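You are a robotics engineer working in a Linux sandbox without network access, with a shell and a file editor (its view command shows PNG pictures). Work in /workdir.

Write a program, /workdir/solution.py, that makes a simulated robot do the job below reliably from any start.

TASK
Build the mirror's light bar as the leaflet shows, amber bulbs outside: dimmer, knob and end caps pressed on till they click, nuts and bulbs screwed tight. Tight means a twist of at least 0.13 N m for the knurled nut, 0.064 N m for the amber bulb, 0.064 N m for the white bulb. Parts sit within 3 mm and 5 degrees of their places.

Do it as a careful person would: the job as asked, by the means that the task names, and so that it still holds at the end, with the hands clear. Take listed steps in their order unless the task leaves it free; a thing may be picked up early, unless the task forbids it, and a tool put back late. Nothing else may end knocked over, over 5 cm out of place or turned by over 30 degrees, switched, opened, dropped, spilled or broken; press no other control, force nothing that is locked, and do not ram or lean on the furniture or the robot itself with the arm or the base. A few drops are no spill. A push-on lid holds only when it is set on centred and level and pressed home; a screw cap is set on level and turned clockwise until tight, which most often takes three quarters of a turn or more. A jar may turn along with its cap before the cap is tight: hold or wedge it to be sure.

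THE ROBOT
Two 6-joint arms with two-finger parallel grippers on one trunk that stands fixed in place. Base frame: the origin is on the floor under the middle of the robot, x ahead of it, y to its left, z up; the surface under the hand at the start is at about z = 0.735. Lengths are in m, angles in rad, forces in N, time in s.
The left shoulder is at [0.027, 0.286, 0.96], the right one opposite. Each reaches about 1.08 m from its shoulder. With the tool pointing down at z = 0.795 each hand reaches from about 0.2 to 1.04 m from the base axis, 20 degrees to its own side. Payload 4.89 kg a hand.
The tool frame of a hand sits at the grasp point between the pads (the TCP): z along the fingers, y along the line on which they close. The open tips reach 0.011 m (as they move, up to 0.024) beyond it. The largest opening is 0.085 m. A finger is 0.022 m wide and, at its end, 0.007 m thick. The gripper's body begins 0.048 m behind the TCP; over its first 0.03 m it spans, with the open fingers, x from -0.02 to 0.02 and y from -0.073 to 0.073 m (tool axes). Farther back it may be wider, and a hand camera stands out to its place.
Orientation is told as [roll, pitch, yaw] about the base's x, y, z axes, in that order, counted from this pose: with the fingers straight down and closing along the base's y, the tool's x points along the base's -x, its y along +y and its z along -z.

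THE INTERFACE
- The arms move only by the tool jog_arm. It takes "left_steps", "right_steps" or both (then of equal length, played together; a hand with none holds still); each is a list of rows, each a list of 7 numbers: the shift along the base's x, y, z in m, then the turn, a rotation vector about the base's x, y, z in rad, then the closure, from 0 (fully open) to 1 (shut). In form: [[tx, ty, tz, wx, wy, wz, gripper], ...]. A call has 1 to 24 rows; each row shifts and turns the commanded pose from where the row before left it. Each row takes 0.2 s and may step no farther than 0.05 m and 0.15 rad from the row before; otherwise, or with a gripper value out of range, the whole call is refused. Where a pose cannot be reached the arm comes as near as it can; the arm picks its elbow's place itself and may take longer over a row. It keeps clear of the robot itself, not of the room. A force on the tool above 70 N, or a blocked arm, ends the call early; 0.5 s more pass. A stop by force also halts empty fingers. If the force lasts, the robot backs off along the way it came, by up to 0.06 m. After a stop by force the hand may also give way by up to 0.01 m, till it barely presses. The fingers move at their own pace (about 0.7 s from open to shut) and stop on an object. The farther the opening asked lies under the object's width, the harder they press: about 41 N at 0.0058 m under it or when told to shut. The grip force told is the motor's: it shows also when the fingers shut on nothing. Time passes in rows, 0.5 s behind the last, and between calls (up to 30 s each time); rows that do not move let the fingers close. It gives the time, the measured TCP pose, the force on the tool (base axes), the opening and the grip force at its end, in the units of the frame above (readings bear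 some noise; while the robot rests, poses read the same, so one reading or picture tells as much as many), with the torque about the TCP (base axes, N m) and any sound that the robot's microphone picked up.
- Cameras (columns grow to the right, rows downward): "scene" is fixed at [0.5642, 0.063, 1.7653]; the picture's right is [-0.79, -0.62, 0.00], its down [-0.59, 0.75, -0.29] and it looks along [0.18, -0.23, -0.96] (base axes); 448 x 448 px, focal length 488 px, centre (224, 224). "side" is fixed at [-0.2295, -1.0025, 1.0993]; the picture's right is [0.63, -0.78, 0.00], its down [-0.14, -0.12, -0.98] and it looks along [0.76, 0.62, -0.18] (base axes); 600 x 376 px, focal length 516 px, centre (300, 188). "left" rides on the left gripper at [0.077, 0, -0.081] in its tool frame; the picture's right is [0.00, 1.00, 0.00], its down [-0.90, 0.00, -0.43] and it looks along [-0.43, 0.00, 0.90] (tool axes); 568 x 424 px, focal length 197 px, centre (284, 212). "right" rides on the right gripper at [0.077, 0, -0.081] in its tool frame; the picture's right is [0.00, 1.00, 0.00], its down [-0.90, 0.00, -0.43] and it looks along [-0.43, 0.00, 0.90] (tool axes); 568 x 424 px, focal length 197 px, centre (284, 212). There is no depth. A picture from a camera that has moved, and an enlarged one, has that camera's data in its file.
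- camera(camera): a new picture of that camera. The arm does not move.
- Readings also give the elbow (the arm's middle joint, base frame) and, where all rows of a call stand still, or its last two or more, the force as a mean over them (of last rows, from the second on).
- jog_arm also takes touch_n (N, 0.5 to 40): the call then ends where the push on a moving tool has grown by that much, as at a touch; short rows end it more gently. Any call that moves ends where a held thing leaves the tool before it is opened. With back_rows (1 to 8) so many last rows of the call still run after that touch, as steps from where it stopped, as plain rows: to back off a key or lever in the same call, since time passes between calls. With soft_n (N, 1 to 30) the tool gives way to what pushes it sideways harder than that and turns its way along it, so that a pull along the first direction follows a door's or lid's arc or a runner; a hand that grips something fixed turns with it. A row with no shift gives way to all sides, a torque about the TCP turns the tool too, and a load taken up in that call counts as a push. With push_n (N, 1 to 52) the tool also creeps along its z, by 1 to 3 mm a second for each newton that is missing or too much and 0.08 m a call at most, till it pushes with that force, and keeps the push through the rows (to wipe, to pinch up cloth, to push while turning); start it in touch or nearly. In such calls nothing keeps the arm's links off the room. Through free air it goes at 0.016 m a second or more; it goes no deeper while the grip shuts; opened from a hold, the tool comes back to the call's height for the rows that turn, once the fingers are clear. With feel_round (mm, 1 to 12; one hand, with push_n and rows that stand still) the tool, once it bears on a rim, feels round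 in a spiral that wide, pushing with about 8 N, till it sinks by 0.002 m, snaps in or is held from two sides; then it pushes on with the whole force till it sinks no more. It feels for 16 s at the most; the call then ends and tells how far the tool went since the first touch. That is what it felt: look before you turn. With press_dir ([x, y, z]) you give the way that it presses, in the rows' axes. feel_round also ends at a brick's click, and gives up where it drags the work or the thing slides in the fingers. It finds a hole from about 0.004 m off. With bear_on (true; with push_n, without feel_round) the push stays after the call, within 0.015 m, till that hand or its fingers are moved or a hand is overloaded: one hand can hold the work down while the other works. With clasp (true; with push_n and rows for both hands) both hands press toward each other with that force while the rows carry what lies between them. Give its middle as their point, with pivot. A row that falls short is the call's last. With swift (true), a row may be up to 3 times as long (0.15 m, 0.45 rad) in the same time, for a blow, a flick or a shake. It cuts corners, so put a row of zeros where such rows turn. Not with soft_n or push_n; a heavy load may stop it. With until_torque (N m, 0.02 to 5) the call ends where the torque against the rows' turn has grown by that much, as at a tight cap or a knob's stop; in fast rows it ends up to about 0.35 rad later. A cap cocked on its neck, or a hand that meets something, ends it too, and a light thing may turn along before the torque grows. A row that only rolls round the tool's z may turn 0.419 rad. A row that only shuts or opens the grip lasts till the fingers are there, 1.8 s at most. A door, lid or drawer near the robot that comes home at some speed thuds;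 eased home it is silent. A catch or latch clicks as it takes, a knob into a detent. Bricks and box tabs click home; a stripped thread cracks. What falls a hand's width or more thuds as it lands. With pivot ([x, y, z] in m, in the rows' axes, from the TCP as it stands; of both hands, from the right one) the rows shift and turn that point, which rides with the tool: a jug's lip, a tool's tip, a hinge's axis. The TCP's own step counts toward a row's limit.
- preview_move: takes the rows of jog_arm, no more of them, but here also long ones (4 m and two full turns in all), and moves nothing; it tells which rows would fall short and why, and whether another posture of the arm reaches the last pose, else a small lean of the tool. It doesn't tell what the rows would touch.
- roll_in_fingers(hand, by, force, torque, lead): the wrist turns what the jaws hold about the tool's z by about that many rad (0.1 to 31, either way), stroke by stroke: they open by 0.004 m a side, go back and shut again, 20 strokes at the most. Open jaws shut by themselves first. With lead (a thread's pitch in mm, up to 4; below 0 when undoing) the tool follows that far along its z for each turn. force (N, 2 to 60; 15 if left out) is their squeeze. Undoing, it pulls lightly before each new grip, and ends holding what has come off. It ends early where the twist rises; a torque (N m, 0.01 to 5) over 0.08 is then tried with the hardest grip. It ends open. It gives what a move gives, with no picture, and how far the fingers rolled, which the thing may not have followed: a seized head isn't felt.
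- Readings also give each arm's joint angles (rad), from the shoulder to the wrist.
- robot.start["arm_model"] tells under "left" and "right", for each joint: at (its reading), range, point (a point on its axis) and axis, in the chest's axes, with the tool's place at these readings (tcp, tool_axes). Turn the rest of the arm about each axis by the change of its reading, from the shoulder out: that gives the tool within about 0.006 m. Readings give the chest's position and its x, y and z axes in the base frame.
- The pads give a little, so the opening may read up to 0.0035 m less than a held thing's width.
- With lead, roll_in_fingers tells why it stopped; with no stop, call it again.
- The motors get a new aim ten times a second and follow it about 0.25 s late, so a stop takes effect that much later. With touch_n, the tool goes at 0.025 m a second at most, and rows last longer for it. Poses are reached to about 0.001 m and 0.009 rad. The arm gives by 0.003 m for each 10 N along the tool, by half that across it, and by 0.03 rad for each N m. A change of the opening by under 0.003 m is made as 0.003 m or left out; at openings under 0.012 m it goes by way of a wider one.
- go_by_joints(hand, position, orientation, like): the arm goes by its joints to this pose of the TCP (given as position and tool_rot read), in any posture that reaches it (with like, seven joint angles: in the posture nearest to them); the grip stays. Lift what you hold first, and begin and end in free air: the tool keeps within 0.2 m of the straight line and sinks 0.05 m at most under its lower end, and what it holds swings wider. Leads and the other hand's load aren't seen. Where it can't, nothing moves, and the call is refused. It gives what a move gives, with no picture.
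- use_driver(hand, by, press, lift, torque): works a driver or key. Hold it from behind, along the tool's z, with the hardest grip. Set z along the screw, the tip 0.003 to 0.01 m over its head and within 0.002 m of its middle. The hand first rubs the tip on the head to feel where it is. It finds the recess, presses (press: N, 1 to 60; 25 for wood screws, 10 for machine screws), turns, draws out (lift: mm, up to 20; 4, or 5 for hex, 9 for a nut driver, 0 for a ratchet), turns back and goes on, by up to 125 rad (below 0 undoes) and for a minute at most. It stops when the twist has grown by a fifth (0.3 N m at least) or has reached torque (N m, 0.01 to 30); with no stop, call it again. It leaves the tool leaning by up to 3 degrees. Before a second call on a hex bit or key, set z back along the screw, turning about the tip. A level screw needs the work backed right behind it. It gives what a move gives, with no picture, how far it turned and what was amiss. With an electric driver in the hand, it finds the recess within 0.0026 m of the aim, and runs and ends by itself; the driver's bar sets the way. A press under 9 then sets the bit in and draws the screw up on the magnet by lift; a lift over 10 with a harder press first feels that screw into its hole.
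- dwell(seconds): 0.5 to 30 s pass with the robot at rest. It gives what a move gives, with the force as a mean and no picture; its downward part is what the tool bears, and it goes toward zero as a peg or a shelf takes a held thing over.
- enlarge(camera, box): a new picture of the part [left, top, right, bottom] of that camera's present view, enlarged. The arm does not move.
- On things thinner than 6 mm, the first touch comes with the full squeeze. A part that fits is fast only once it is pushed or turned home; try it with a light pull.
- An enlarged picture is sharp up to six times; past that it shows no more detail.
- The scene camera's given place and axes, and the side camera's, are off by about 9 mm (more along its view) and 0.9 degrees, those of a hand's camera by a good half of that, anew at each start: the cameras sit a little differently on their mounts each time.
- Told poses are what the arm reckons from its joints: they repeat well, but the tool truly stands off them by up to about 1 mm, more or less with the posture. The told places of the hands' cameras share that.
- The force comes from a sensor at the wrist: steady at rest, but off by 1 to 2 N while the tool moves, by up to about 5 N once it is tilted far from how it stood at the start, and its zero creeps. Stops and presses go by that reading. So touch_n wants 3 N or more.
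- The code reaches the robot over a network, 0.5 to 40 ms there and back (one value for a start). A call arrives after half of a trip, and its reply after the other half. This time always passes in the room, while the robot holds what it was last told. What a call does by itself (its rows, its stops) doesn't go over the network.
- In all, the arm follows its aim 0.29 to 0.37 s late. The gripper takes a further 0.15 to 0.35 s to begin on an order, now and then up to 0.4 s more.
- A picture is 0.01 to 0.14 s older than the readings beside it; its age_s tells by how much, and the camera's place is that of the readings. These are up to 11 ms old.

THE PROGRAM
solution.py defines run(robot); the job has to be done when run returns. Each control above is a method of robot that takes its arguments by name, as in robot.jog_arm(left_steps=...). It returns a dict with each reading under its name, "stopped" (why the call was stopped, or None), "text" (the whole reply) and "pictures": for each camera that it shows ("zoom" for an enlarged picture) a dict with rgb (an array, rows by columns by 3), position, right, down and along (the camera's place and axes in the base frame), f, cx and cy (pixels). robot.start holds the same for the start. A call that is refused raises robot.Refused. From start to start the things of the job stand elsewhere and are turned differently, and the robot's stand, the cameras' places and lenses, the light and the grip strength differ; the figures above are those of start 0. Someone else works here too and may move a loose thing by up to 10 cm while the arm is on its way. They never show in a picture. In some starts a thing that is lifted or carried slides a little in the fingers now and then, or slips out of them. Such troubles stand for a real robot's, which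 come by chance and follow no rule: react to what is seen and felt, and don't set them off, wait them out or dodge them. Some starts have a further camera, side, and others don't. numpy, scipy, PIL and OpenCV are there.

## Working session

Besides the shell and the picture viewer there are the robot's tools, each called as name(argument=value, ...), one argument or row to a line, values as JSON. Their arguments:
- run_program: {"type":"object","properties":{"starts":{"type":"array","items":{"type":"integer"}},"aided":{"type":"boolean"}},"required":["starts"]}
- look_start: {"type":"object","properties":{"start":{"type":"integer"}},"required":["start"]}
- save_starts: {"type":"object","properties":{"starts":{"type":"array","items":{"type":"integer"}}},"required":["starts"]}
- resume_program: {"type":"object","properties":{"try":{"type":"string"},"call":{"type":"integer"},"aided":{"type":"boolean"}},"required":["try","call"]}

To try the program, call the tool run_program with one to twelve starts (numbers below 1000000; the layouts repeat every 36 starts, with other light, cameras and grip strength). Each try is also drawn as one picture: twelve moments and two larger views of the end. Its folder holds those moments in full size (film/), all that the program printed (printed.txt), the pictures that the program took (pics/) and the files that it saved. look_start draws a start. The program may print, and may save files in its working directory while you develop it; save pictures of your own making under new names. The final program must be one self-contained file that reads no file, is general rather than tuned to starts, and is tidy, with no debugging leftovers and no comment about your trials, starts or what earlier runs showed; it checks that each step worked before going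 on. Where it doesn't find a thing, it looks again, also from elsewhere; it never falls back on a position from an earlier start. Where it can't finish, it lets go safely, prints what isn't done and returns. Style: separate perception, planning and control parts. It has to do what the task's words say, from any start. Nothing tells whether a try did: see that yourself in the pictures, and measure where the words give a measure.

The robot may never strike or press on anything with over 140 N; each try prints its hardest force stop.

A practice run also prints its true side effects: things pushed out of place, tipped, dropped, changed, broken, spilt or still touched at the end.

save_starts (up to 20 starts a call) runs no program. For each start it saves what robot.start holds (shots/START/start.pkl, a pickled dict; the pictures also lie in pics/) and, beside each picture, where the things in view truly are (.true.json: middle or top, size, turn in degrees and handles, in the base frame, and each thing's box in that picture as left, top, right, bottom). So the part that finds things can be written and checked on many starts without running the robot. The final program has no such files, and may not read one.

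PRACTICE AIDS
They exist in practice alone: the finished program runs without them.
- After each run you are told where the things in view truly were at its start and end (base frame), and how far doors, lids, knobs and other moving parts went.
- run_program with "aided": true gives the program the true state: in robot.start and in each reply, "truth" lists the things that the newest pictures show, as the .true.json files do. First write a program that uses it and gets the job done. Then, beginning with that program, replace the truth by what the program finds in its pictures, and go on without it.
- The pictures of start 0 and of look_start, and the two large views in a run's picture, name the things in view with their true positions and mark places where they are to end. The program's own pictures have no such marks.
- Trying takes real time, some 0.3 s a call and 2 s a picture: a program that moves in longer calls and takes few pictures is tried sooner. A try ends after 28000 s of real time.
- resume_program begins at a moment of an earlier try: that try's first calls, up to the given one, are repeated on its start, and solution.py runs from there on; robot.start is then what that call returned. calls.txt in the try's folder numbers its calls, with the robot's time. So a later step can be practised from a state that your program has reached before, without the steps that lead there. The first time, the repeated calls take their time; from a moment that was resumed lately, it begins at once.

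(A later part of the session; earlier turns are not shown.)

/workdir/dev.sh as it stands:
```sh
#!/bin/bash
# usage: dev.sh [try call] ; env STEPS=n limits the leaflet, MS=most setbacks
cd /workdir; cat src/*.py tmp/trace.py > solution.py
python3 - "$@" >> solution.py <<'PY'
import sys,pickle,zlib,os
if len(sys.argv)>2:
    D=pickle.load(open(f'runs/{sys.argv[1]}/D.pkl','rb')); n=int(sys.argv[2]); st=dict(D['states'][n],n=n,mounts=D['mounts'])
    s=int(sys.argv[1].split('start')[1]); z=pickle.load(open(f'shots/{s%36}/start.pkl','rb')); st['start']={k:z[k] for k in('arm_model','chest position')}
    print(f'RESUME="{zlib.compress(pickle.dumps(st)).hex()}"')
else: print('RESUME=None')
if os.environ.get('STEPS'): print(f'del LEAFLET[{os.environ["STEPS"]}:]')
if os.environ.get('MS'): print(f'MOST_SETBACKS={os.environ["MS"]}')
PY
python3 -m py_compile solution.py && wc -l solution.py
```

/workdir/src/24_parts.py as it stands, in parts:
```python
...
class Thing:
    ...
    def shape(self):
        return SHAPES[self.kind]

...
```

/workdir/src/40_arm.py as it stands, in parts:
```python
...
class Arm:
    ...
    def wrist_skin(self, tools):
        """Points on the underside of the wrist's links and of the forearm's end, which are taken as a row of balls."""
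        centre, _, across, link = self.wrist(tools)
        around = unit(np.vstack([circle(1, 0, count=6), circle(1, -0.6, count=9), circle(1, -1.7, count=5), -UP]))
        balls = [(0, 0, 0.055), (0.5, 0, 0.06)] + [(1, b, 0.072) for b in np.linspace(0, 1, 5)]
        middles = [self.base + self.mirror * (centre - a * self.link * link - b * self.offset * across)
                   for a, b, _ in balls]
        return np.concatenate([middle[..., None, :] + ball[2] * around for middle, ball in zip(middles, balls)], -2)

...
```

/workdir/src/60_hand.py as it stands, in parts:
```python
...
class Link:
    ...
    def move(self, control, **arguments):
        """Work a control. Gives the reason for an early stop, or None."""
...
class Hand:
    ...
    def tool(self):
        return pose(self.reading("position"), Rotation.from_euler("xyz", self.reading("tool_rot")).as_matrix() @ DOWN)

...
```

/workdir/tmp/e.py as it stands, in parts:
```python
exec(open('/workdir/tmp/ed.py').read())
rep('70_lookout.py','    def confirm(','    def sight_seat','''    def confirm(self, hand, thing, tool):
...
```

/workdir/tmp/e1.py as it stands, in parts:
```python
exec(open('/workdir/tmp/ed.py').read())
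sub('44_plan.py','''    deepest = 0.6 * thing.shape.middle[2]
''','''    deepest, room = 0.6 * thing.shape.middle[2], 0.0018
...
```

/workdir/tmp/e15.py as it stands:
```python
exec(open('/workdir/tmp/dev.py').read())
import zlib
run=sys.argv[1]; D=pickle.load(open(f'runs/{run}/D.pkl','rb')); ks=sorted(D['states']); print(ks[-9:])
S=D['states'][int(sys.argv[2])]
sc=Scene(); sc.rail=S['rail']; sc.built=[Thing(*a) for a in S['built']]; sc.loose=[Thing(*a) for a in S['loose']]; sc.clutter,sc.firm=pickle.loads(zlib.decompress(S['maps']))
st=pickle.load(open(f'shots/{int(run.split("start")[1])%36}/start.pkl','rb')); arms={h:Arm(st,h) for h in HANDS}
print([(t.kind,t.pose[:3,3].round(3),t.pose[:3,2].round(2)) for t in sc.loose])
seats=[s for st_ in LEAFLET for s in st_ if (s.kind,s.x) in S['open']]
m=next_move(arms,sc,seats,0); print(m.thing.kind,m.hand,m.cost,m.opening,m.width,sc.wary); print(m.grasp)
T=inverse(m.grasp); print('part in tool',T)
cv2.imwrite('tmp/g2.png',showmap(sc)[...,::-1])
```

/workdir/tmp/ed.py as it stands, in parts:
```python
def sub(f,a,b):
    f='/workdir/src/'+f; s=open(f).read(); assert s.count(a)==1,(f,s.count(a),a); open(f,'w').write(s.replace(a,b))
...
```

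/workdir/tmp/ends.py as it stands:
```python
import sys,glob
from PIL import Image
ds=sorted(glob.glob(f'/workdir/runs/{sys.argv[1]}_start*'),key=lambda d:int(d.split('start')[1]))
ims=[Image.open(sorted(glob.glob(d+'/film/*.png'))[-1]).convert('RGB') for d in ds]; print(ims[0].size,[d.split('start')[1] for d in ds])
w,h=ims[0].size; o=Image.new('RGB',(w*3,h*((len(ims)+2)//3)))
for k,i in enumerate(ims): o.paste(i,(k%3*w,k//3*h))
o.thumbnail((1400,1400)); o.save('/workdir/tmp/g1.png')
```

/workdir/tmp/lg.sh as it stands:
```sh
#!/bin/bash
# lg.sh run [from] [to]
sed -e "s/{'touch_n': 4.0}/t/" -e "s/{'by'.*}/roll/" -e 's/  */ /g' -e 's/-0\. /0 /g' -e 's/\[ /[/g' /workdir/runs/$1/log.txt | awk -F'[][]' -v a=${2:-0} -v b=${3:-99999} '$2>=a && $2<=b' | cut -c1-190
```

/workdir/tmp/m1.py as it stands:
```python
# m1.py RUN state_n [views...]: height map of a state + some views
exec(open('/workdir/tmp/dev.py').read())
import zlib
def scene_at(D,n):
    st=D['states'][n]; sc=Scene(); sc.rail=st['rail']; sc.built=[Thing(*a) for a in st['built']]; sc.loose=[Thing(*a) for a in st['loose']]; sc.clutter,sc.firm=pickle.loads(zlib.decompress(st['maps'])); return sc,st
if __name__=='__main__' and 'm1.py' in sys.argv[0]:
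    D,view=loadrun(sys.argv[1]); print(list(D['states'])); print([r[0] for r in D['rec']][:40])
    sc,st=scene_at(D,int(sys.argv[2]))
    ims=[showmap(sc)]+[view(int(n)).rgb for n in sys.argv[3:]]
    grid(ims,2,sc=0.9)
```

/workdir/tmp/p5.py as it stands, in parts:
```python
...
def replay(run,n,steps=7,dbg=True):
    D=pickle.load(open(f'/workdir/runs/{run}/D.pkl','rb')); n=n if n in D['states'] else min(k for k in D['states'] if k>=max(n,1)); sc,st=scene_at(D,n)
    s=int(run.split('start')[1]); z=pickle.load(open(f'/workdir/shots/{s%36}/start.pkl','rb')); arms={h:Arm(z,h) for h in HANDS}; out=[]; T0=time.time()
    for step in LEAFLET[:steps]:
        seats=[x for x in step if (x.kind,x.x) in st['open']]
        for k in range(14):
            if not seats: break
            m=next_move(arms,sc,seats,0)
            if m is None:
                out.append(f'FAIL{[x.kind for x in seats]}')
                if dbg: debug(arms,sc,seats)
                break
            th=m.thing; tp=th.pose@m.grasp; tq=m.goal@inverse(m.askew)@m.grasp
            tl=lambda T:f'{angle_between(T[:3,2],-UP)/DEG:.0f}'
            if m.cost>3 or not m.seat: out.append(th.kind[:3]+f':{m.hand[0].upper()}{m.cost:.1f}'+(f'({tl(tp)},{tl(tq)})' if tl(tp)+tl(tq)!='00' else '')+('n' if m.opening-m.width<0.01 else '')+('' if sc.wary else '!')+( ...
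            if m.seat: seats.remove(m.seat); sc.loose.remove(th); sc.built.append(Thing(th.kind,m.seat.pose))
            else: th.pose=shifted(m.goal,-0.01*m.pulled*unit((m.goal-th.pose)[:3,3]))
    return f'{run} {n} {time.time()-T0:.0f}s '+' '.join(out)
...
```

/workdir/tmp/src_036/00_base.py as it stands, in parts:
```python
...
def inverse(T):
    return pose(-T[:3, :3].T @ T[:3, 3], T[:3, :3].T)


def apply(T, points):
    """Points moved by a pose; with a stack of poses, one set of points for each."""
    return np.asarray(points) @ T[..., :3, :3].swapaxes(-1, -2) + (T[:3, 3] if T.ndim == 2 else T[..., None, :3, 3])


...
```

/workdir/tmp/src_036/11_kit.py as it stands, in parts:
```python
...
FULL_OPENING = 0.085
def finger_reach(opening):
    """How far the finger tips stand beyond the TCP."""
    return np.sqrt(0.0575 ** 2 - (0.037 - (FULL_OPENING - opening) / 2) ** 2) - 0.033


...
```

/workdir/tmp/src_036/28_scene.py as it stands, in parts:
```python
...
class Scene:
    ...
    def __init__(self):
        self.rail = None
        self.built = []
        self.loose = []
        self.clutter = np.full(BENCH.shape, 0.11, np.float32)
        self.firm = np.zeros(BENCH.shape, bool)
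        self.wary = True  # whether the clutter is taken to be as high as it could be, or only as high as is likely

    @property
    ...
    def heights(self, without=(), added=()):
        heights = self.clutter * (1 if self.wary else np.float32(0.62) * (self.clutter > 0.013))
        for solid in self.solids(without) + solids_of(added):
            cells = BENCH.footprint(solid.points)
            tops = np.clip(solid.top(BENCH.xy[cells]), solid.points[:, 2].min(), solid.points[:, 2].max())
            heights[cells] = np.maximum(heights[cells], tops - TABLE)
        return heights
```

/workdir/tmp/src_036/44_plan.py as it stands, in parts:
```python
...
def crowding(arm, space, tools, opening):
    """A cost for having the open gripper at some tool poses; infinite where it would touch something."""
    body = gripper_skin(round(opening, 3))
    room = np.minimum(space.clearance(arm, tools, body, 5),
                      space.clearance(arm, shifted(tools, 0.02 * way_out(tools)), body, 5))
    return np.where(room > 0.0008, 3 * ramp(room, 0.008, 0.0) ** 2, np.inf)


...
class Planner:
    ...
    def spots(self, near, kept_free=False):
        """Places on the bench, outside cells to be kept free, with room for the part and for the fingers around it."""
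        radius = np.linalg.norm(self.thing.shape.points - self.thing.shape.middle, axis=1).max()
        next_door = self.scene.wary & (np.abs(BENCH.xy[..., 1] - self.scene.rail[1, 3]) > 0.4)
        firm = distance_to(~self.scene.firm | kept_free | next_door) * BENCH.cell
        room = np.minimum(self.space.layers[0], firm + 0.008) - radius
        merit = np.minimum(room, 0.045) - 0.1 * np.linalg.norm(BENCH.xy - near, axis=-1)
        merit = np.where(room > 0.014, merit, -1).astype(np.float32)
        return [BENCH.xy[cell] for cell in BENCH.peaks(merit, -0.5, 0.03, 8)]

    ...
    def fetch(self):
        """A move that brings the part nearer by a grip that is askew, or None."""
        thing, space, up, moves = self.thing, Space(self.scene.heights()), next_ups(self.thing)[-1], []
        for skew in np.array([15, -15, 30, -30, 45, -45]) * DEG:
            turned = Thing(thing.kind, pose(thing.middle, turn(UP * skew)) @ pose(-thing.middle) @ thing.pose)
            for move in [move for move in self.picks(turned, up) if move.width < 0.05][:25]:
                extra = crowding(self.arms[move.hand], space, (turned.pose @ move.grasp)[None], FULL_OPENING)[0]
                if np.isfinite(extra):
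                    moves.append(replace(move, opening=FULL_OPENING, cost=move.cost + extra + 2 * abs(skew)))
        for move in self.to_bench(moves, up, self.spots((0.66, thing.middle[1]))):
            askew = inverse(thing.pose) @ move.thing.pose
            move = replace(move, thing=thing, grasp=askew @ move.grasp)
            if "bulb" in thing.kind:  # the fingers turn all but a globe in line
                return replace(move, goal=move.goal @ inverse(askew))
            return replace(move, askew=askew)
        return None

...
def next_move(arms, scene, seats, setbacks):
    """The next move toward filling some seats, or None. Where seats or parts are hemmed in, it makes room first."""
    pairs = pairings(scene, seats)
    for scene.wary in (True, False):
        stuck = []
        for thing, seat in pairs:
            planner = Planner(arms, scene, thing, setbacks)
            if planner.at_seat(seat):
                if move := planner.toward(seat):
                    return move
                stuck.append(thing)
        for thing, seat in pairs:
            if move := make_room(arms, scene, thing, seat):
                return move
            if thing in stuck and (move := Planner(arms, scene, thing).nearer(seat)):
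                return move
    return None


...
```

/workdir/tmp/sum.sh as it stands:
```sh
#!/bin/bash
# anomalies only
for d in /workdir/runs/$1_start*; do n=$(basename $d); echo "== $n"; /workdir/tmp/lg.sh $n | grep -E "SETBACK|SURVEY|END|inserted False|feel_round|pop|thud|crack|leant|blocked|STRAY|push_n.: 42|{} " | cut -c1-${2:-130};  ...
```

View /workdir/tmp/g1.png

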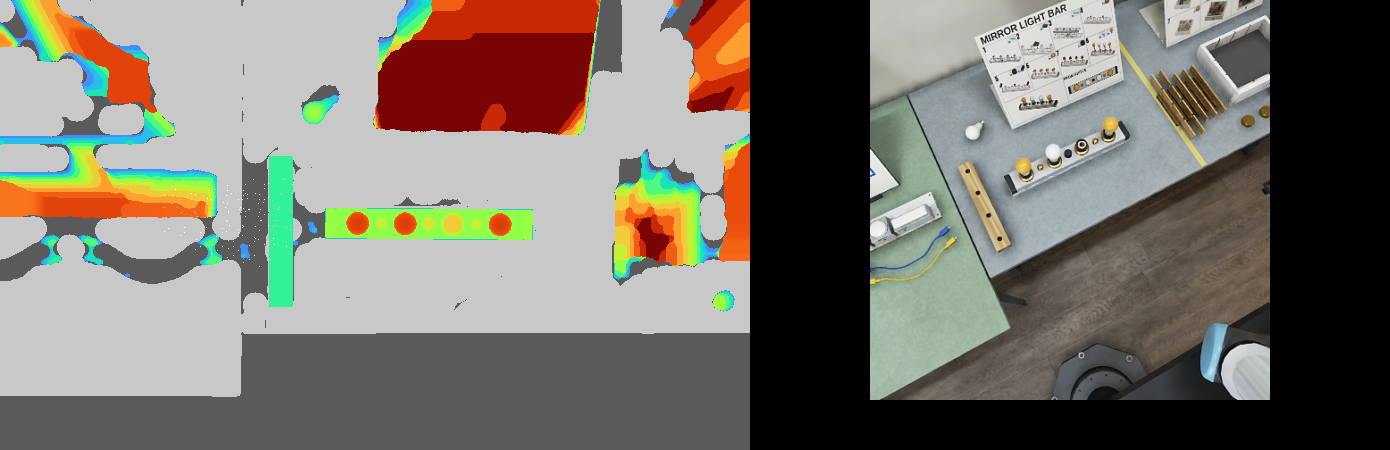

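```bash
cd /workdir && cp -r src tmp/src_042 && grep -n "wary" src/*.py tmp/trace.py tmp/p1.py tmp/p4.py tmp/p5.py tmp/m1.py && python3 - <<'E'
exec(open('/workdir/tmp/ed.py').read())
sub('28_scene.py',"        self.wary = True  # whether the clutter is taken to be as high as it could be, or only as high as is likely\n",
 "        self.caution = 1.0  # the map has the clutter as high as it could be; this share of that is reckoned with\n")
sub('28_scene.py',"heights = self.clutter * (1 if self.wary else np.float32(0.62) * (self.clutter > 0.013))",
 "heights = self.clutter * np.float32(self.caution) * ((self.clutter > 0.013) | (self.caution == 1))")
sub('44_plan.py',"next_door = self.scene.wary & (","next_door = (self.scene.caution == 1) & (")
sub('44_plan.py',"for scene.wary in (True, False):","for scene.caution in (1, 0.62, 0.4):")
sub('40_arm.py',"(1, b, 0.072)","(1, b, 0.069)")
sub('44_plan.py',"""                extra = crowding(self.arms[move.hand], space, (turned.pose @ move.grasp)[None], FULL_OPENING)[0]
                if np.isfinite(extra):
                    moves.append(replace(move, opening=FULL_OPENING, cost=move.cost + extra + 2 * abs(skew)))
""","""                tool = turned.pose @ move.grasp
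                x, y, z = apply(inverse(tool) @ thing.pose, thing.shape.skin).T
                span = 2 * np.abs(y[(np.abs(x) < 0.013) & (z < finger_reach(move.width) + 0.002)]).max(initial=0)
                extra = crowding(self.arms[move.hand], space, tool[None], FULL_OPENING)[0] + 200 * (span - move.width)
                if np.isfinite(extra):
                    moves.append(replace(move, opening=FULL_OPENING, cost=move.cost + extra + abs(skew)))
""")
E
sed -i "s/('' if sc.wary else '!')/{1:'',0.62:'!',0.4:'!!'}[sc.caution]/" tmp/p1.py tmp/p5.py tmp/p4.py; sed -i 's/sc.wary)/sc.caution)/' tmp/e15.py; grep -n wary tmp/p1.py tmp/p4.py tmp/p5.py; python3 tmp/e15.py 042_start89 519;  python3 tmp/e15.py 042_start67 500
```

```text
src/28_scene.py:70:        self.wary = True  # whether the clutter is taken to be as high as it could be, or only as high as is likely
src/28_scene.py:99:        heights = self.clutter * (1 if self.wary else np.float32(0.62) * (self.clutter > 0.013))
src/44_plan.py:263:        next_door = self.scene.wary & (np.abs(BENCH.xy[..., 1] - self.scene.rail[1, 3]) > 0.4)
src/44_plan.py:396:    for scene.wary in (True, False):
tmp/p4.py:3:    for sc.wary in (True,False):
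tmp/p4.py:7:        print(sc.wary,thing.kind,thing.middle.round(3),seat,'picks',[len(P.picks(thing,up)) for up in next_ups(thing)],'seat free',bool(Planner(arms,sc,thing).to_seat(Thing(seat.kind,sc.rail@seat.pose),seat)),'cleared',m and (round(m.cost,1),m.hand,m.seat,m.goal[:2,3].round(3)))
tmp/p5.py:17:            if m.cost>3 or not m.seat: out.append(th.kind[:3]+f':{m.hand[0].upper()}{m.cost:.1f}'+(f'({tl(tp)},{tl(tq)})' if tl(tp)+tl(tq)!='00' else '')+('n' if m.opening-m.width<0.01 else '')+('' if sc.wary else '!')+('skew' if np.linalg.norm(turn_vector(m.askew))>0.01 else '')+('' if m.seat else f'pull{gap(m.goal,th.pose):.2f}' if m.pulled else '>'))
tmp/p4.py:3:    for sc.wary in (True,False):
tmp/p4.py:7:        print(sc.wary,thing.kind,thing.middle.round(3),seat,'picks',[len(P.picks(thing,up)) for up in next_ups(thing)],'seat free',bool(Planner(arms,sc,thing).to_seat(Thing(seat.kind,sc.rail@seat.pose),seat)),'cleared',m and (round(m.cost,1),m.hand,m.seat,m.goal[:2,3].round(3)))
[383, 400, 417, 441, 472, 487, 519, 526, 575]
[('rack', array([0.745, 0.037, 0.735]), array([-0., -0.,  1.])), ('amber bulb', array([0.709, 0.087, 0.757]), array([-0.93,  0.24,  0.28]))]
amber bulb left 3.7599997277901984 0.085 0.044 1
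[[-0.8936  0.4458  0.0524 -0.0028]
 [ 0.2917  0.6656 -0.687   0.0125]
 [-0.3411 -0.5986 -0.7248  0.0138]
 [ 0.      0.      0.      1.    ]]
part in tool [[-0.8936  0.2917 -0.3411 -0.0015]
 [ 0.4458  0.6656 -0.5986  0.0012]
 [ 0.0524 -0.687  -0.7248  0.0188]
 [ 0.      0.      0.      1.    ]]
[401, 436, 468, 500, 540, 580, 619, 658, 698]
[('rack', array([0.795, 0.037, 0.736]), array([0., 0., 1.])), ('white bulb', array([ 1.033, -0.029,  0.757]), array([-0.54,  0.8 ,  0.28]))]
white bulb left 4.303117604714748 0.057999999999999996 0.044 0.4
[[ 0.0784  0.9333 -0.3504  0.0062]
 [ 0.8529 -0.2448 -0.4611  0.0081]
 [-0.5161 -0.2627 -0.8152  0.0144]
 [ 0.      0.      0.      1.    ]]
part in tool [[ 0.0784  0.8529 -0.5161  0.    ]
 [ 0.9333 -0.2448 -0.2627 -0.    ]
 [-0.3504 -0.4611 -0.8152  0.0176]
 [ 0.      0.      0.      1.    ]]
```

```bash
cd /workdir && sed -i 's/for sc.wary in (True,False)/for sc.caution in (1,0.62)/; s/print(sc.wary/print(sc.caution/' tmp/p4.py; time python3 tmp/p1.py 2>&1 | cut -c1-230; python3 tmp/p5.py 036_start56 190
```

```text
0 27s dim:R3.4(45,45)> cap:R5.0(45,45)> amb:R0.3(12,11)> cap:R4.5(45,45)> whi:L4.1(37,36)
5 28s dim:R3.4(45,45)> cap:R6.5> cap:R4.9(53,37)> kno:R3.3(25,25)> amb:L2.5(30,44)> cap:R6.3(45,45)>
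9 30s dim:R3.4(45,45)> cap:R6.9(12,12)> cap:L6.9> cap:R5.0(45,45)> cap:R4.9(53,37)> amb:R3.5(41,45)
10 36s dim:R4.8> dim:R3.3(45,45)> cap:L3.1(25,25)> cap:R6.3> cap:R5.0(45,45)> whi:L3.4(0,71)n amb:L6.9(37,34)skew0>
12 33s dim:R7.1(37,53)> nut:R2.2(12,12)> cap:R4.9(53,37)> cap:R6.8(12,12)> cap:L4.7(45,45)>
15 29s dim:R3.4(45,45)> cov:R-3.8(35,35)skew0pull0.04 cap:R6.7(37,53)> cap:L8.9(12,12)n> cap:L5.1(53,37)> amb:L4.5(30,28)> amb:L5.1(22,19)n> whi:L3.1(30,57)
16 32s dim:R3.5(45,45)> sle:R0.2(12,12)> cov:R-2.6(25,25)skew0pull0.04 cap:R0.3> kno:R0.8(12,12)> cov:R-5.0(20,20)skew0pull0.06 cap:R6.7(37,53)> cap:L6.2> cap:R4.5(53,37)> amb:L5.0(30,69)
21 25s dim:R3.3(45,45)> cap:R6.9> cap:R4.9(53,37)> cap:L6.6(37,37)skew30> cap:L4.9(53,37)> whi:L3.1(28,69) amb:R3.3(28,66)
26 23s dim:R4.9> dim:R3.4(45,45)>
32 28s dim:R3.3(37,53)> cap:R8.3(12,12)> cap:R5.8(45,45)> whi:L3.5(37,38)
33 31s dim:R3.4(45,45)> cap:L8.5(25,25)> cap:R6.9> cap:R5.1(53,37)> cap:L5.7(53,37)>
34 26s dim:R4.9> dim:R3.4(45,45)> cap:R7.1> cap:L7.8(25,25)> cap:R4.9(53,37)> cap:R5.0(45,45)>
036_start56 264 27s cap:R5.5(45,45)>
real	3m1.376s
user	5m42.182s
sys	0m10.703s
```

```bash
cd /workdir && ./dev.sh
```

```text
2497 solution.py
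```

run_program(
  starts=[103,125,36,37,38,39],
)

```text
start 103: the program ran to its end; ended at 1844 s after 585 calls; force stops 0; side effects: none; picture: runs/043_start103/film.png
truly, at the start (base frame, m): lamp rail middle [0.812, -0.261, 0.77], turned -91.0 degrees; steel cover middle [0.895, -0.216, 0.748], turned -92.0 degrees; brass rosette middle [0.726, -0.161, 0.74], turned 12.0 degrees; lamp sleeve middle [0.894, -0.469, 0.746], turned 12.0 degrees; brass rosette middle [0.641, -0.097, 0.74], turned 1.0 degrees; lamp sleeve middle [0.705, -0.424, 0.746], turned -35.0 degrees; brass rosette middle [0.715, -0.091, 0.74], turned -99.0 degrees; lamp sleeve middle [0.632, -0.455, 0.746], turned -61.0 degrees; brass rosette middle [0.646, -0.224, 0.74], turned 140.0 degrees; lamp sleeve middle [0.88, -0.548, 0.746], turned 81.0 degrees; dimmer module middle [0.649, -0.321, 0.75], turned 129.0 degrees; knurled nut middle [0.706, -0.516, 0.743], turned 46.0 degrees; end cap middle [0.611, 0.099, 0.743], turned -17.0 degrees; knurled nut middle [0.795, -0.511, 0.743], turned 147.0 degrees; end cap middle [0.716, -0.595, 0.743], turned 90.0 degrees; dimmer knob middle [0.66, -0.531, 0.743], turned 26.0 degrees
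truly, at the end (base frame, m): lamp rail middle [0.815, -0.266, 0.77], turned -91.0 degrees; steel cover middle [0.815, -0.266, 0.763], turned -91.0 degrees; brass rosette middle [0.814, -0.312, 0.781], turned 27.0 degrees; lamp sleeve middle [0.814, -0.312, 0.797], turned 12.0 degrees; brass rosette middle [0.816, -0.218, 0.781], turned 62.0 degrees; lamp sleeve middle [0.818, -0.123, 0.797], turned 132.0 degrees; brass rosette middle [0.818, -0.123, 0.781], turned -70.0 degrees; lamp sleeve middle [0.816, -0.217, 0.797], turned -78.0 degrees; brass rosette middle [0.812, -0.408, 0.781], turned 124.0 degrees; lamp sleeve middle [0.812, -0.407, 0.797], turned 164.0 degrees; dimmer module middle [0.816, -0.266, 0.77], turned 89.0 degrees; knurled nut middle [0.813, -0.361, 0.784], turned 16.0 degrees; end cap middle [0.82, -0.068, 0.764], turned -91.0 degrees; knurled nut middle [0.818, -0.171, 0.784], turned -147.0 degrees; end cap middle [0.811, -0.463, 0.764], turned 89.0 degrees; dimmer knob middle [0.816, -0.266, 0.787], turned 37.0 degrees
Setback: the sleeve is not where it was.
The light bar is built.

start 125: the program ran to its end; ended at 1936 s after 597 calls; force stops 0; side effects: none; picture: runs/043_start125/film.png
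truly, at the start (base frame, m): lamp rail middle [0.782, -0.269, 0.77], turned -86.0 degrees; steel cover middle [0.908, -0.252, 0.748], turned -101.0 degrees; brass rosette middle [0.687, -0.037, 0.74], turned -61.0 degrees; lamp sleeve middle [0.746, -0.543, 0.746], turned 21.0 degrees; brass rosette middle [0.643, -0.228, 0.74], turned 89.0 degrees; lamp sleeve middle [0.647, -0.532, 0.746], turned -102.0 degrees; brass rosette middle [0.654, -0.145, 0.74], turned -126.0 degrees; lamp sleeve middle [0.914, -0.528, 0.746], turned 80.0 degrees; brass rosette middle [0.636, -0.359, 0.74], turned 102.0 degrees; lamp sleeve middle [0.815, -0.584, 0.746], turned 148.0 degrees; dimmer module middle [0.683, -0.458, 0.75], turned -44.0 degrees; knurled nut middle [0.6, -0.441, 0.743], turned 115.0 degrees; end cap middle [0.779, -0.023, 0.749], turned -110.0 degrees; knurled nut middle [0.598, -0.54, 0.743], turned -66.0 degrees; end cap middle [0.914, -0.597, 0.743], turned 143.0 degrees; dimmer knob middle [0.606, -0.6, 0.743], turned 47.0 degrees
truly, at the end (base frame, m): lamp rail middle [0.782, -0.269, 0.77], turned -87.0 degrees; steel cover middle [0.782, -0.269, 0.763], turned -87.0 degrees; brass rosette middle [0.774, -0.127, 0.781], turned -100.0 degrees; lamp sleeve middle [0.785, -0.316, 0.797], turned 108.0 degrees; brass rosette middle [0.785, -0.317, 0.781], turned 87.0 degrees; lamp sleeve middle [0.78, -0.221, 0.797], turned -162.0 degrees; brass rosette middle [0.779, -0.222, 0.781], turned 8.0 degrees; lamp sleeve middle [0.774, -0.127, 0.797], turned -142.0 degrees; brass rosette middle [0.791, -0.411, 0.781], turned -139.0 degrees; lamp sleeve middle [0.791, -0.411, 0.797], turned 166.0 degrees; dimmer module middle [0.783, -0.269, 0.77], turned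 93.0 degrees; knurled nut middle [0.777, -0.174, 0.784], turned 118.0 degrees; end cap middle [0.771, -0.072, 0.764], turned -87.0 degrees; knurled nut middle [0.788, -0.364, 0.784], turned -61.0 degrees; end cap middle [0.794, -0.466, 0.764], turned 94.0 degrees; dimmer knob middle [0.783, -0.269, 0.787], turned 138.0 degrees
Setback: no way is found to bring the cap at +198 mm.
Setback: no way is found to bring the amber bulb at +142 mm.
The light bar is built.

start 36: the program ran to its end; ended at 1755 s after 524 calls; force stops 0; side effects: none; picture: runs/043_start36/film.png
truly, at the start (base frame, m): lamp rail middle [0.805, -0.26, 0.77], turned -90.0 degrees; steel cover middle [0.92, -0.298, 0.748], turned -92.0 degrees; brass rosette middle [0.637, -0.137, 0.74], turned 7.0 degrees; lamp sleeve middle [0.703, -0.561, 0.746], turned 63.0 degrees; brass rosette middle [0.721, -0.115, 0.74], turned 136.0 degrees; lamp sleeve middle [0.765, -0.55, 0.746], turned -93.0 degrees; brass rosette middle [0.618, -0.379, 0.74], turned -166.0 degrees; lamp sleeve middle [0.898, -0.526, 0.746], turned -148.0 degrees; brass rosette middle [0.7, -0.306, 0.74], turned 88.0 degrees; lamp sleeve middle [0.971, -0.539, 0.746], turned 34.0 degrees; dimmer module middle [0.653, -0.228, 0.75], turned 168.0 degrees; knurled nut middle [0.732, -0.502, 0.743], turned 33.0 degrees; end cap middle [0.656, -0.049, 0.743], turned 87.0 degrees; knurled nut middle [0.666, -0.484, 0.743], turned 22.0 degrees; end cap middle [0.61, -0.458, 0.743], turned -178.0 degrees; dimmer knob middle [0.698, -0.427, 0.743], turned 48.0 degrees
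truly, at the end (base frame, m): lamp rail middle [0.807, -0.257, 0.77], turned -90.0 degrees; steel cover middle [0.807, -0.258, 0.763], turned -90.0 degrees; brass rosette middle [0.807, -0.209, 0.781], turned 23.0 degrees; lamp sleeve middle [0.806, -0.399, 0.797], turned 104.0 degrees; brass rosette middle [0.808, -0.115, 0.781], turned -164.0 degrees; lamp sleeve middle [0.807, -0.304, 0.797], turned -140.0 degrees; brass rosette middle [0.806, -0.399, 0.781], turned 118.0 degrees; lamp sleeve middle [0.808, -0.115, 0.797], turned -61.0 degrees; brass rosette middle [0.807, -0.304, 0.781], turned 72.0 degrees; lamp sleeve middle [0.807, -0.21, 0.797], turned 31.0 degrees; dimmer module middle [0.808, -0.257, 0.77], turned 90.0 degrees; knurled nut middle [0.807, -0.352, 0.784], turned 30.0 degrees; end cap middle [0.808, -0.06, 0.764], turned -90.0 degrees; knurled nut middle [0.807, -0.162, 0.784], turned 54.0 degrees; end cap middle [0.807, -0.455, 0.764], turned 90.0 degrees; dimmer knob middle [0.808, -0.257, 0.787], turned -19.0 degrees
The light bar is built.

start 37: the program ran to its end; ended at 2043 s after 639 calls; force stops 0; side effects: none; picture: runs/043_start37/film.png
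truly, at the start (base frame, m): lamp rail middle [0.805, -0.16, 0.77], turned -90.0 degrees; steel cover middle [0.9, -0.252, 0.748], turned 88.0 degrees; brass rosette middle [0.731, 0.051, 0.74], turned -100.0 degrees; lamp sleeve middle [0.62, -0.548, 0.746], turned 131.0 degrees; brass rosette middle [0.602, 0.036, 0.74], turned -55.0 degrees; lamp sleeve middle [0.999, -0.471, 0.746], turned 159.0 degrees; brass rosette middle [0.728, -0.112, 0.74], turned -154.0 degrees; lamp sleeve middle [0.642, -0.415, 0.746], turned 78.0 degrees; brass rosette middle [0.639, -0.181, 0.74], turned 140.0 degrees; lamp sleeve middle [0.719, -0.285, 0.746], turned -61.0 degrees; dimmer module middle [0.734, -0.026, 0.75], turned 76.0 degrees; knurled nut middle [0.7, -0.19, 0.743], turned 116.0 degrees; end cap middle [1.036, 0.102, 0.743], turned -170.0 degrees; knurled nut middle [0.702, -0.419, 0.743], turned -114.0 degrees; end cap middle [0.708, -0.493, 0.743], turned -67.0 degrees; dimmer knob middle [0.783, -0.425, 0.743], turned -163.0 degrees
truly, at the end (base frame, m): lamp rail middle [0.801, -0.158, 0.77], turned -90.0 degrees; steel cover middle [0.802, -0.158, 0.763], turned 90.0 degrees; brass rosette middle [0.801, -0.016, 0.781], turned -157.0 degrees; lamp sleeve middle [0.801, -0.301, 0.797], turned 160.0 degrees; brass rosette middle [0.801, -0.11, 0.781], turned 145.0 degrees; lamp sleeve middle [0.801, -0.206, 0.797], turned 154.0 degrees; brass rosette middle [0.801, -0.206, 0.781], turned -127.0 degrees; lamp sleeve middle [0.801, -0.111, 0.797], turned 16.0 degrees; brass rosette middle [0.801, -0.3, 0.781], turned 1.0 degrees; lamp sleeve middle [0.801, -0.015, 0.797], turned 60.0 degrees; dimmer module middle [0.802, -0.158, 0.77], turned 90.0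 degrees; knurled nut middle [0.802, -0.063, 0.784], turned 113.0 degrees; end cap middle [0.801, -0.356, 0.764], turned -90.0 degrees; knurled nut middle [0.801, -0.253, 0.784], turned -30.0 degrees; end cap middle [0.802, 0.039, 0.764], turned 90.0 degrees; dimmer knob middle [0.802, -0.158, 0.787], turned 132.0 degrees
Setback: the knob is not where it was.
The light bar is built.

start 38: the program ran to its end; ended at 1733 s after 516 calls; force stops 0; side effects: none; picture: runs/043_start38/film.png
truly, at the start (base frame, m): lamp rail middle [0.766, -0.17, 0.77], turned -86.0 degrees; steel cover middle [0.895, -0.151, 0.748], turned -92.0 degrees; brass rosette middle [0.616, 0.064, 0.74], turned -92.0 degrees; lamp sleeve middle [0.589, -0.174, 0.746], turned -135.0 degrees; brass rosette middle [0.632, -0.017, 0.74], turned -95.0 degrees; lamp sleeve middle [0.682, -0.289, 0.746], turned -50.0 degrees; brass rosette middle [0.655, -0.113, 0.74], turned 85.0 degrees; lamp sleeve middle [0.809, -0.469, 0.746], turned 155.0 degrees; brass rosette middle [0.584, -0.099, 0.74], turned -3.0 degrees; lamp sleeve middle [1.015, -0.424, 0.746], turned -17.0 degrees; dimmer module middle [0.67, -0.446, 0.75], turned -176.0 degrees; knurled nut middle [0.689, -0.187, 0.743], turned 14.0 degrees; end cap middle [0.871, 0.077, 0.749], turned -87.0 degrees; knurled nut middle [0.615, -0.341, 0.743], turned 169.0 degrees; end cap middle [0.864, -0.388, 0.743], turned -177.0 degrees; dimmer knob middle [0.639, -0.386, 0.743], turned -81.0 degrees
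truly, at the end (base frame, m): lamp rail middle [0.768, -0.167, 0.77], turned -87.0 degrees; steel cover middle [0.768, -0.167, 0.763], turned -86.0 degrees; brass rosette middle [0.76, -0.025, 0.781], turned -162.0 degrees; lamp sleeve middle [0.76, -0.025, 0.797], turned 122.0 degrees; brass rosette middle [0.765, -0.12, 0.781], turned -58.0 degrees; lamp sleeve middle [0.765, -0.12, 0.797], turned 15.0 degrees; brass rosette middle [0.776, -0.309, 0.781], turned 37.0 degrees; lamp sleeve middle [0.776, -0.31, 0.797], turned 144.0 degrees; brass rosette middle [0.77, -0.215, 0.781], turned -134.0 degrees; lamp sleeve middle [0.771, -0.215, 0.797], turned 47.0 degrees; dimmer module middle [0.769, -0.167, 0.77], turned -87.0 degrees; knurled nut middle [0.762, -0.072, 0.784], turned 81.0 degrees; end cap middle [0.756, 0.03, 0.764], turned -86.0 degrees; knurled nut middle [0.774, -0.262, 0.784], turned 77.0 degrees; end cap middle [0.78, -0.364, 0.764], turned 93.0 degrees; dimmer knob middle [0.769, -0.167, 0.787], turned 10.0 degrees
The light bar is built.

start 39: the program ran to its end; ended at 1705 s after 512 calls; force stops 0; side effects: none; picture: runs/043_start39/film.png
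truly, at the start (base frame, m): lamp rail middle [0.734, -0.289, 0.77], turned -89.0 degrees; steel cover middle [0.818, -0.294, 0.748], turned -91.0 degrees; brass rosette middle [0.55, -0.087, 0.74], turned -107.0 degrees; lamp sleeve middle [0.554, -0.522, 0.746], turned -117.0 degrees; brass rosette middle [0.639, -0.035, 0.74], turned 61.0 degrees; lamp sleeve middle [0.651, -0.535, 0.746], turned 72.0 degrees; brass rosette middle [0.529, -0.217, 0.74], turned 9.0 degrees; lamp sleeve middle [0.928, -0.601, 0.746], turned -39.0 degrees; brass rosette middle [0.6, -0.438, 0.74], turned -99.0 degrees; lamp sleeve middle [0.889, -0.297, 0.746], turned -114.0 degrees; dimmer module middle [0.652, -0.354, 0.75], turned 112.0 degrees; knurled nut middle [0.81, -0.538, 0.743], turned 46.0 degrees; end cap middle [0.816, -0.042, 0.749], turned -65.0 degrees; knurled nut middle [0.668, -0.176, 0.743], turned 163.0 degrees; end cap middle [0.727, -0.568, 0.743], turned 175.0 degrees; dimmer knob middle [0.58, -0.28, 0.743], turned -152.0 degrees
truly, at the end (base frame, m): lamp rail middle [0.734, -0.288, 0.77], turned -89.0 degrees; steel cover middle [0.734, -0.288, 0.763], turned -89.0 degrees; brass rosette middle [0.733, -0.24, 0.781], turned 114.0 degrees; lamp sleeve middle [0.733, -0.239, 0.797], turned -178.0 degrees; brass rosette middle [0.732, -0.144, 0.781], turned -179.0 degrees; lamp sleeve middle [0.734, -0.334, 0.797], turned 58.0 degrees; brass rosette middle [0.734, -0.335, 0.781], turned 41.0 degrees; lamp sleeve middle [0.735, -0.429, 0.797], turned 61.0 degrees; brass rosette middle [0.736, -0.429, 0.781], turned 108.0 degrees; lamp sleeve middle [0.731, -0.144, 0.797], turned -155.0 degrees; dimmer module middle [0.734, -0.288, 0.77], turned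 -89.0 degrees; knurled nut middle [0.735, -0.383, 0.784], turned 40.0 degrees; end cap middle [0.731, -0.09, 0.764], turned 91.0 degrees; knurled nut middle [0.732, -0.193, 0.784], turned -145.0 degrees; end cap middle [0.737, -0.485, 0.764], turned 91.0 degrees; dimmer knob middle [0.734, -0.288, 0.787], turned 147.0 degrees
The light bar is built.
```

```bash
cd /workdir; tmp/sum.sh 043 150; python3 tmp/ends.py 043
```

```text
== 043_start103
[40] SURVEY 280s [0.8119, -0.2609] 89.4 19 19 cov:0.91 rac:0.66 sle:0.98 nut:0.98 sle:0.97 kno:0.97 cap:0.97 nut:0.96 sle:0.95 sle:0.91 whi:0.85 dim:0
[331] SETBACK the sleeve is not where it was
[373] SURVEY 761s [0.814, -0.2609] 89.1 8 8 rac:0.61 sle:0.99 sle:0.98 sle:0.90 sle:0.88 whi:0.78 whi:0.66 amb:0.62 amb:0.56
[585] END 1231s
== 043_start125
[40] SURVEY 286s [0.7819, -0.2688] 93.8 19 18 cov:0.91 rac:0.59 sle:0.96 sle:0.96 cap:0.94 sle:0.94 sle:0.92 nut:0.92 nut:0.91 dim:0.83 ros:0.83 kno:0
[204] SETBACK no way is found to bring the cap at +198 mm
[246] SURVEY 670s [0.783, -0.2693] 93.4 13 12 rac:0.58 sle:0.97 sle:0.94 sle:0.92 sle:0.92 ros:0.82 ros:0.78 ros:0.71 ros:0.68 whi:0.61 amb:0.57 cap:0
[505] SETBACK no way is found to bring the amber bulb at +142 mm
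[547] SURVEY 1157s [0.7822, -0.2688] 93.2 1 1 rac:0.89 amb:0.62
[597] END 1277s
== 043_start36
[40] SURVEY 271s [0.8052, -0.2596] 90.1 19 19 cov:0.92 rac:0.79 kno:0.90 whi:0.87 sle:0.86 ros:0.84 cap:0.83 sle:0.82 nut:0.82 ros:0.81 whi:0.80 sle:0
[524] END 1124s
== 043_start37
[40] SURVEY 269s [0.8055, -0.1604] 89.9 19 19 cov:0.88 rac:0.84 kno:0.94 sle:0.93 sle:0.93 cap:0.86 sle:0.84 cap:0.83 nut:0.82 whi:0.81 ros:0.81 nut:0
[276] SETBACK the knob is not where it was
[319] SURVEY 725s [0.8027, -0.1578] 89.7 13 13 rac:0.87 sle:0.94 kno:0.92 sle:0.89 whi:0.87 sle:0.85 ros:0.80 sle:0.79 amb:0.77 ros:0.77 ros:0.75 ros:
[335] r {'push_n': 11, 'feel_round': 3} z 72.1 F [0.4 0. 1.8] op 0.024 it sank and bears again, or is held from two sides the right tool went since th
[639] END 1282s
== 043_start38
[40] SURVEY 283s [0.7668, -0.1698] 93.7 19 19 cov:0.88 rac:0.77 cap:0.97 sle:0.97 sle:0.96 nut:0.94 kno:0.93 whi:0.90 sle:0.86 dim:0.80 whi:0.80 sle:0
[516] END 1147s
== 043_start39
[40] SURVEY 278s [0.7336, -0.2891] 91.2 19 19 cov:0.97 rac:0.85 sle:0.99 sle:0.97 sle:0.97 nut:0.95 sle:0.94 cap:0.93 kno:0.90 nut:0.88 amb:0.87 cap:0
[512] END 1106s
(640, 400) ['36', '37', '38', '39', '103', '125']
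```

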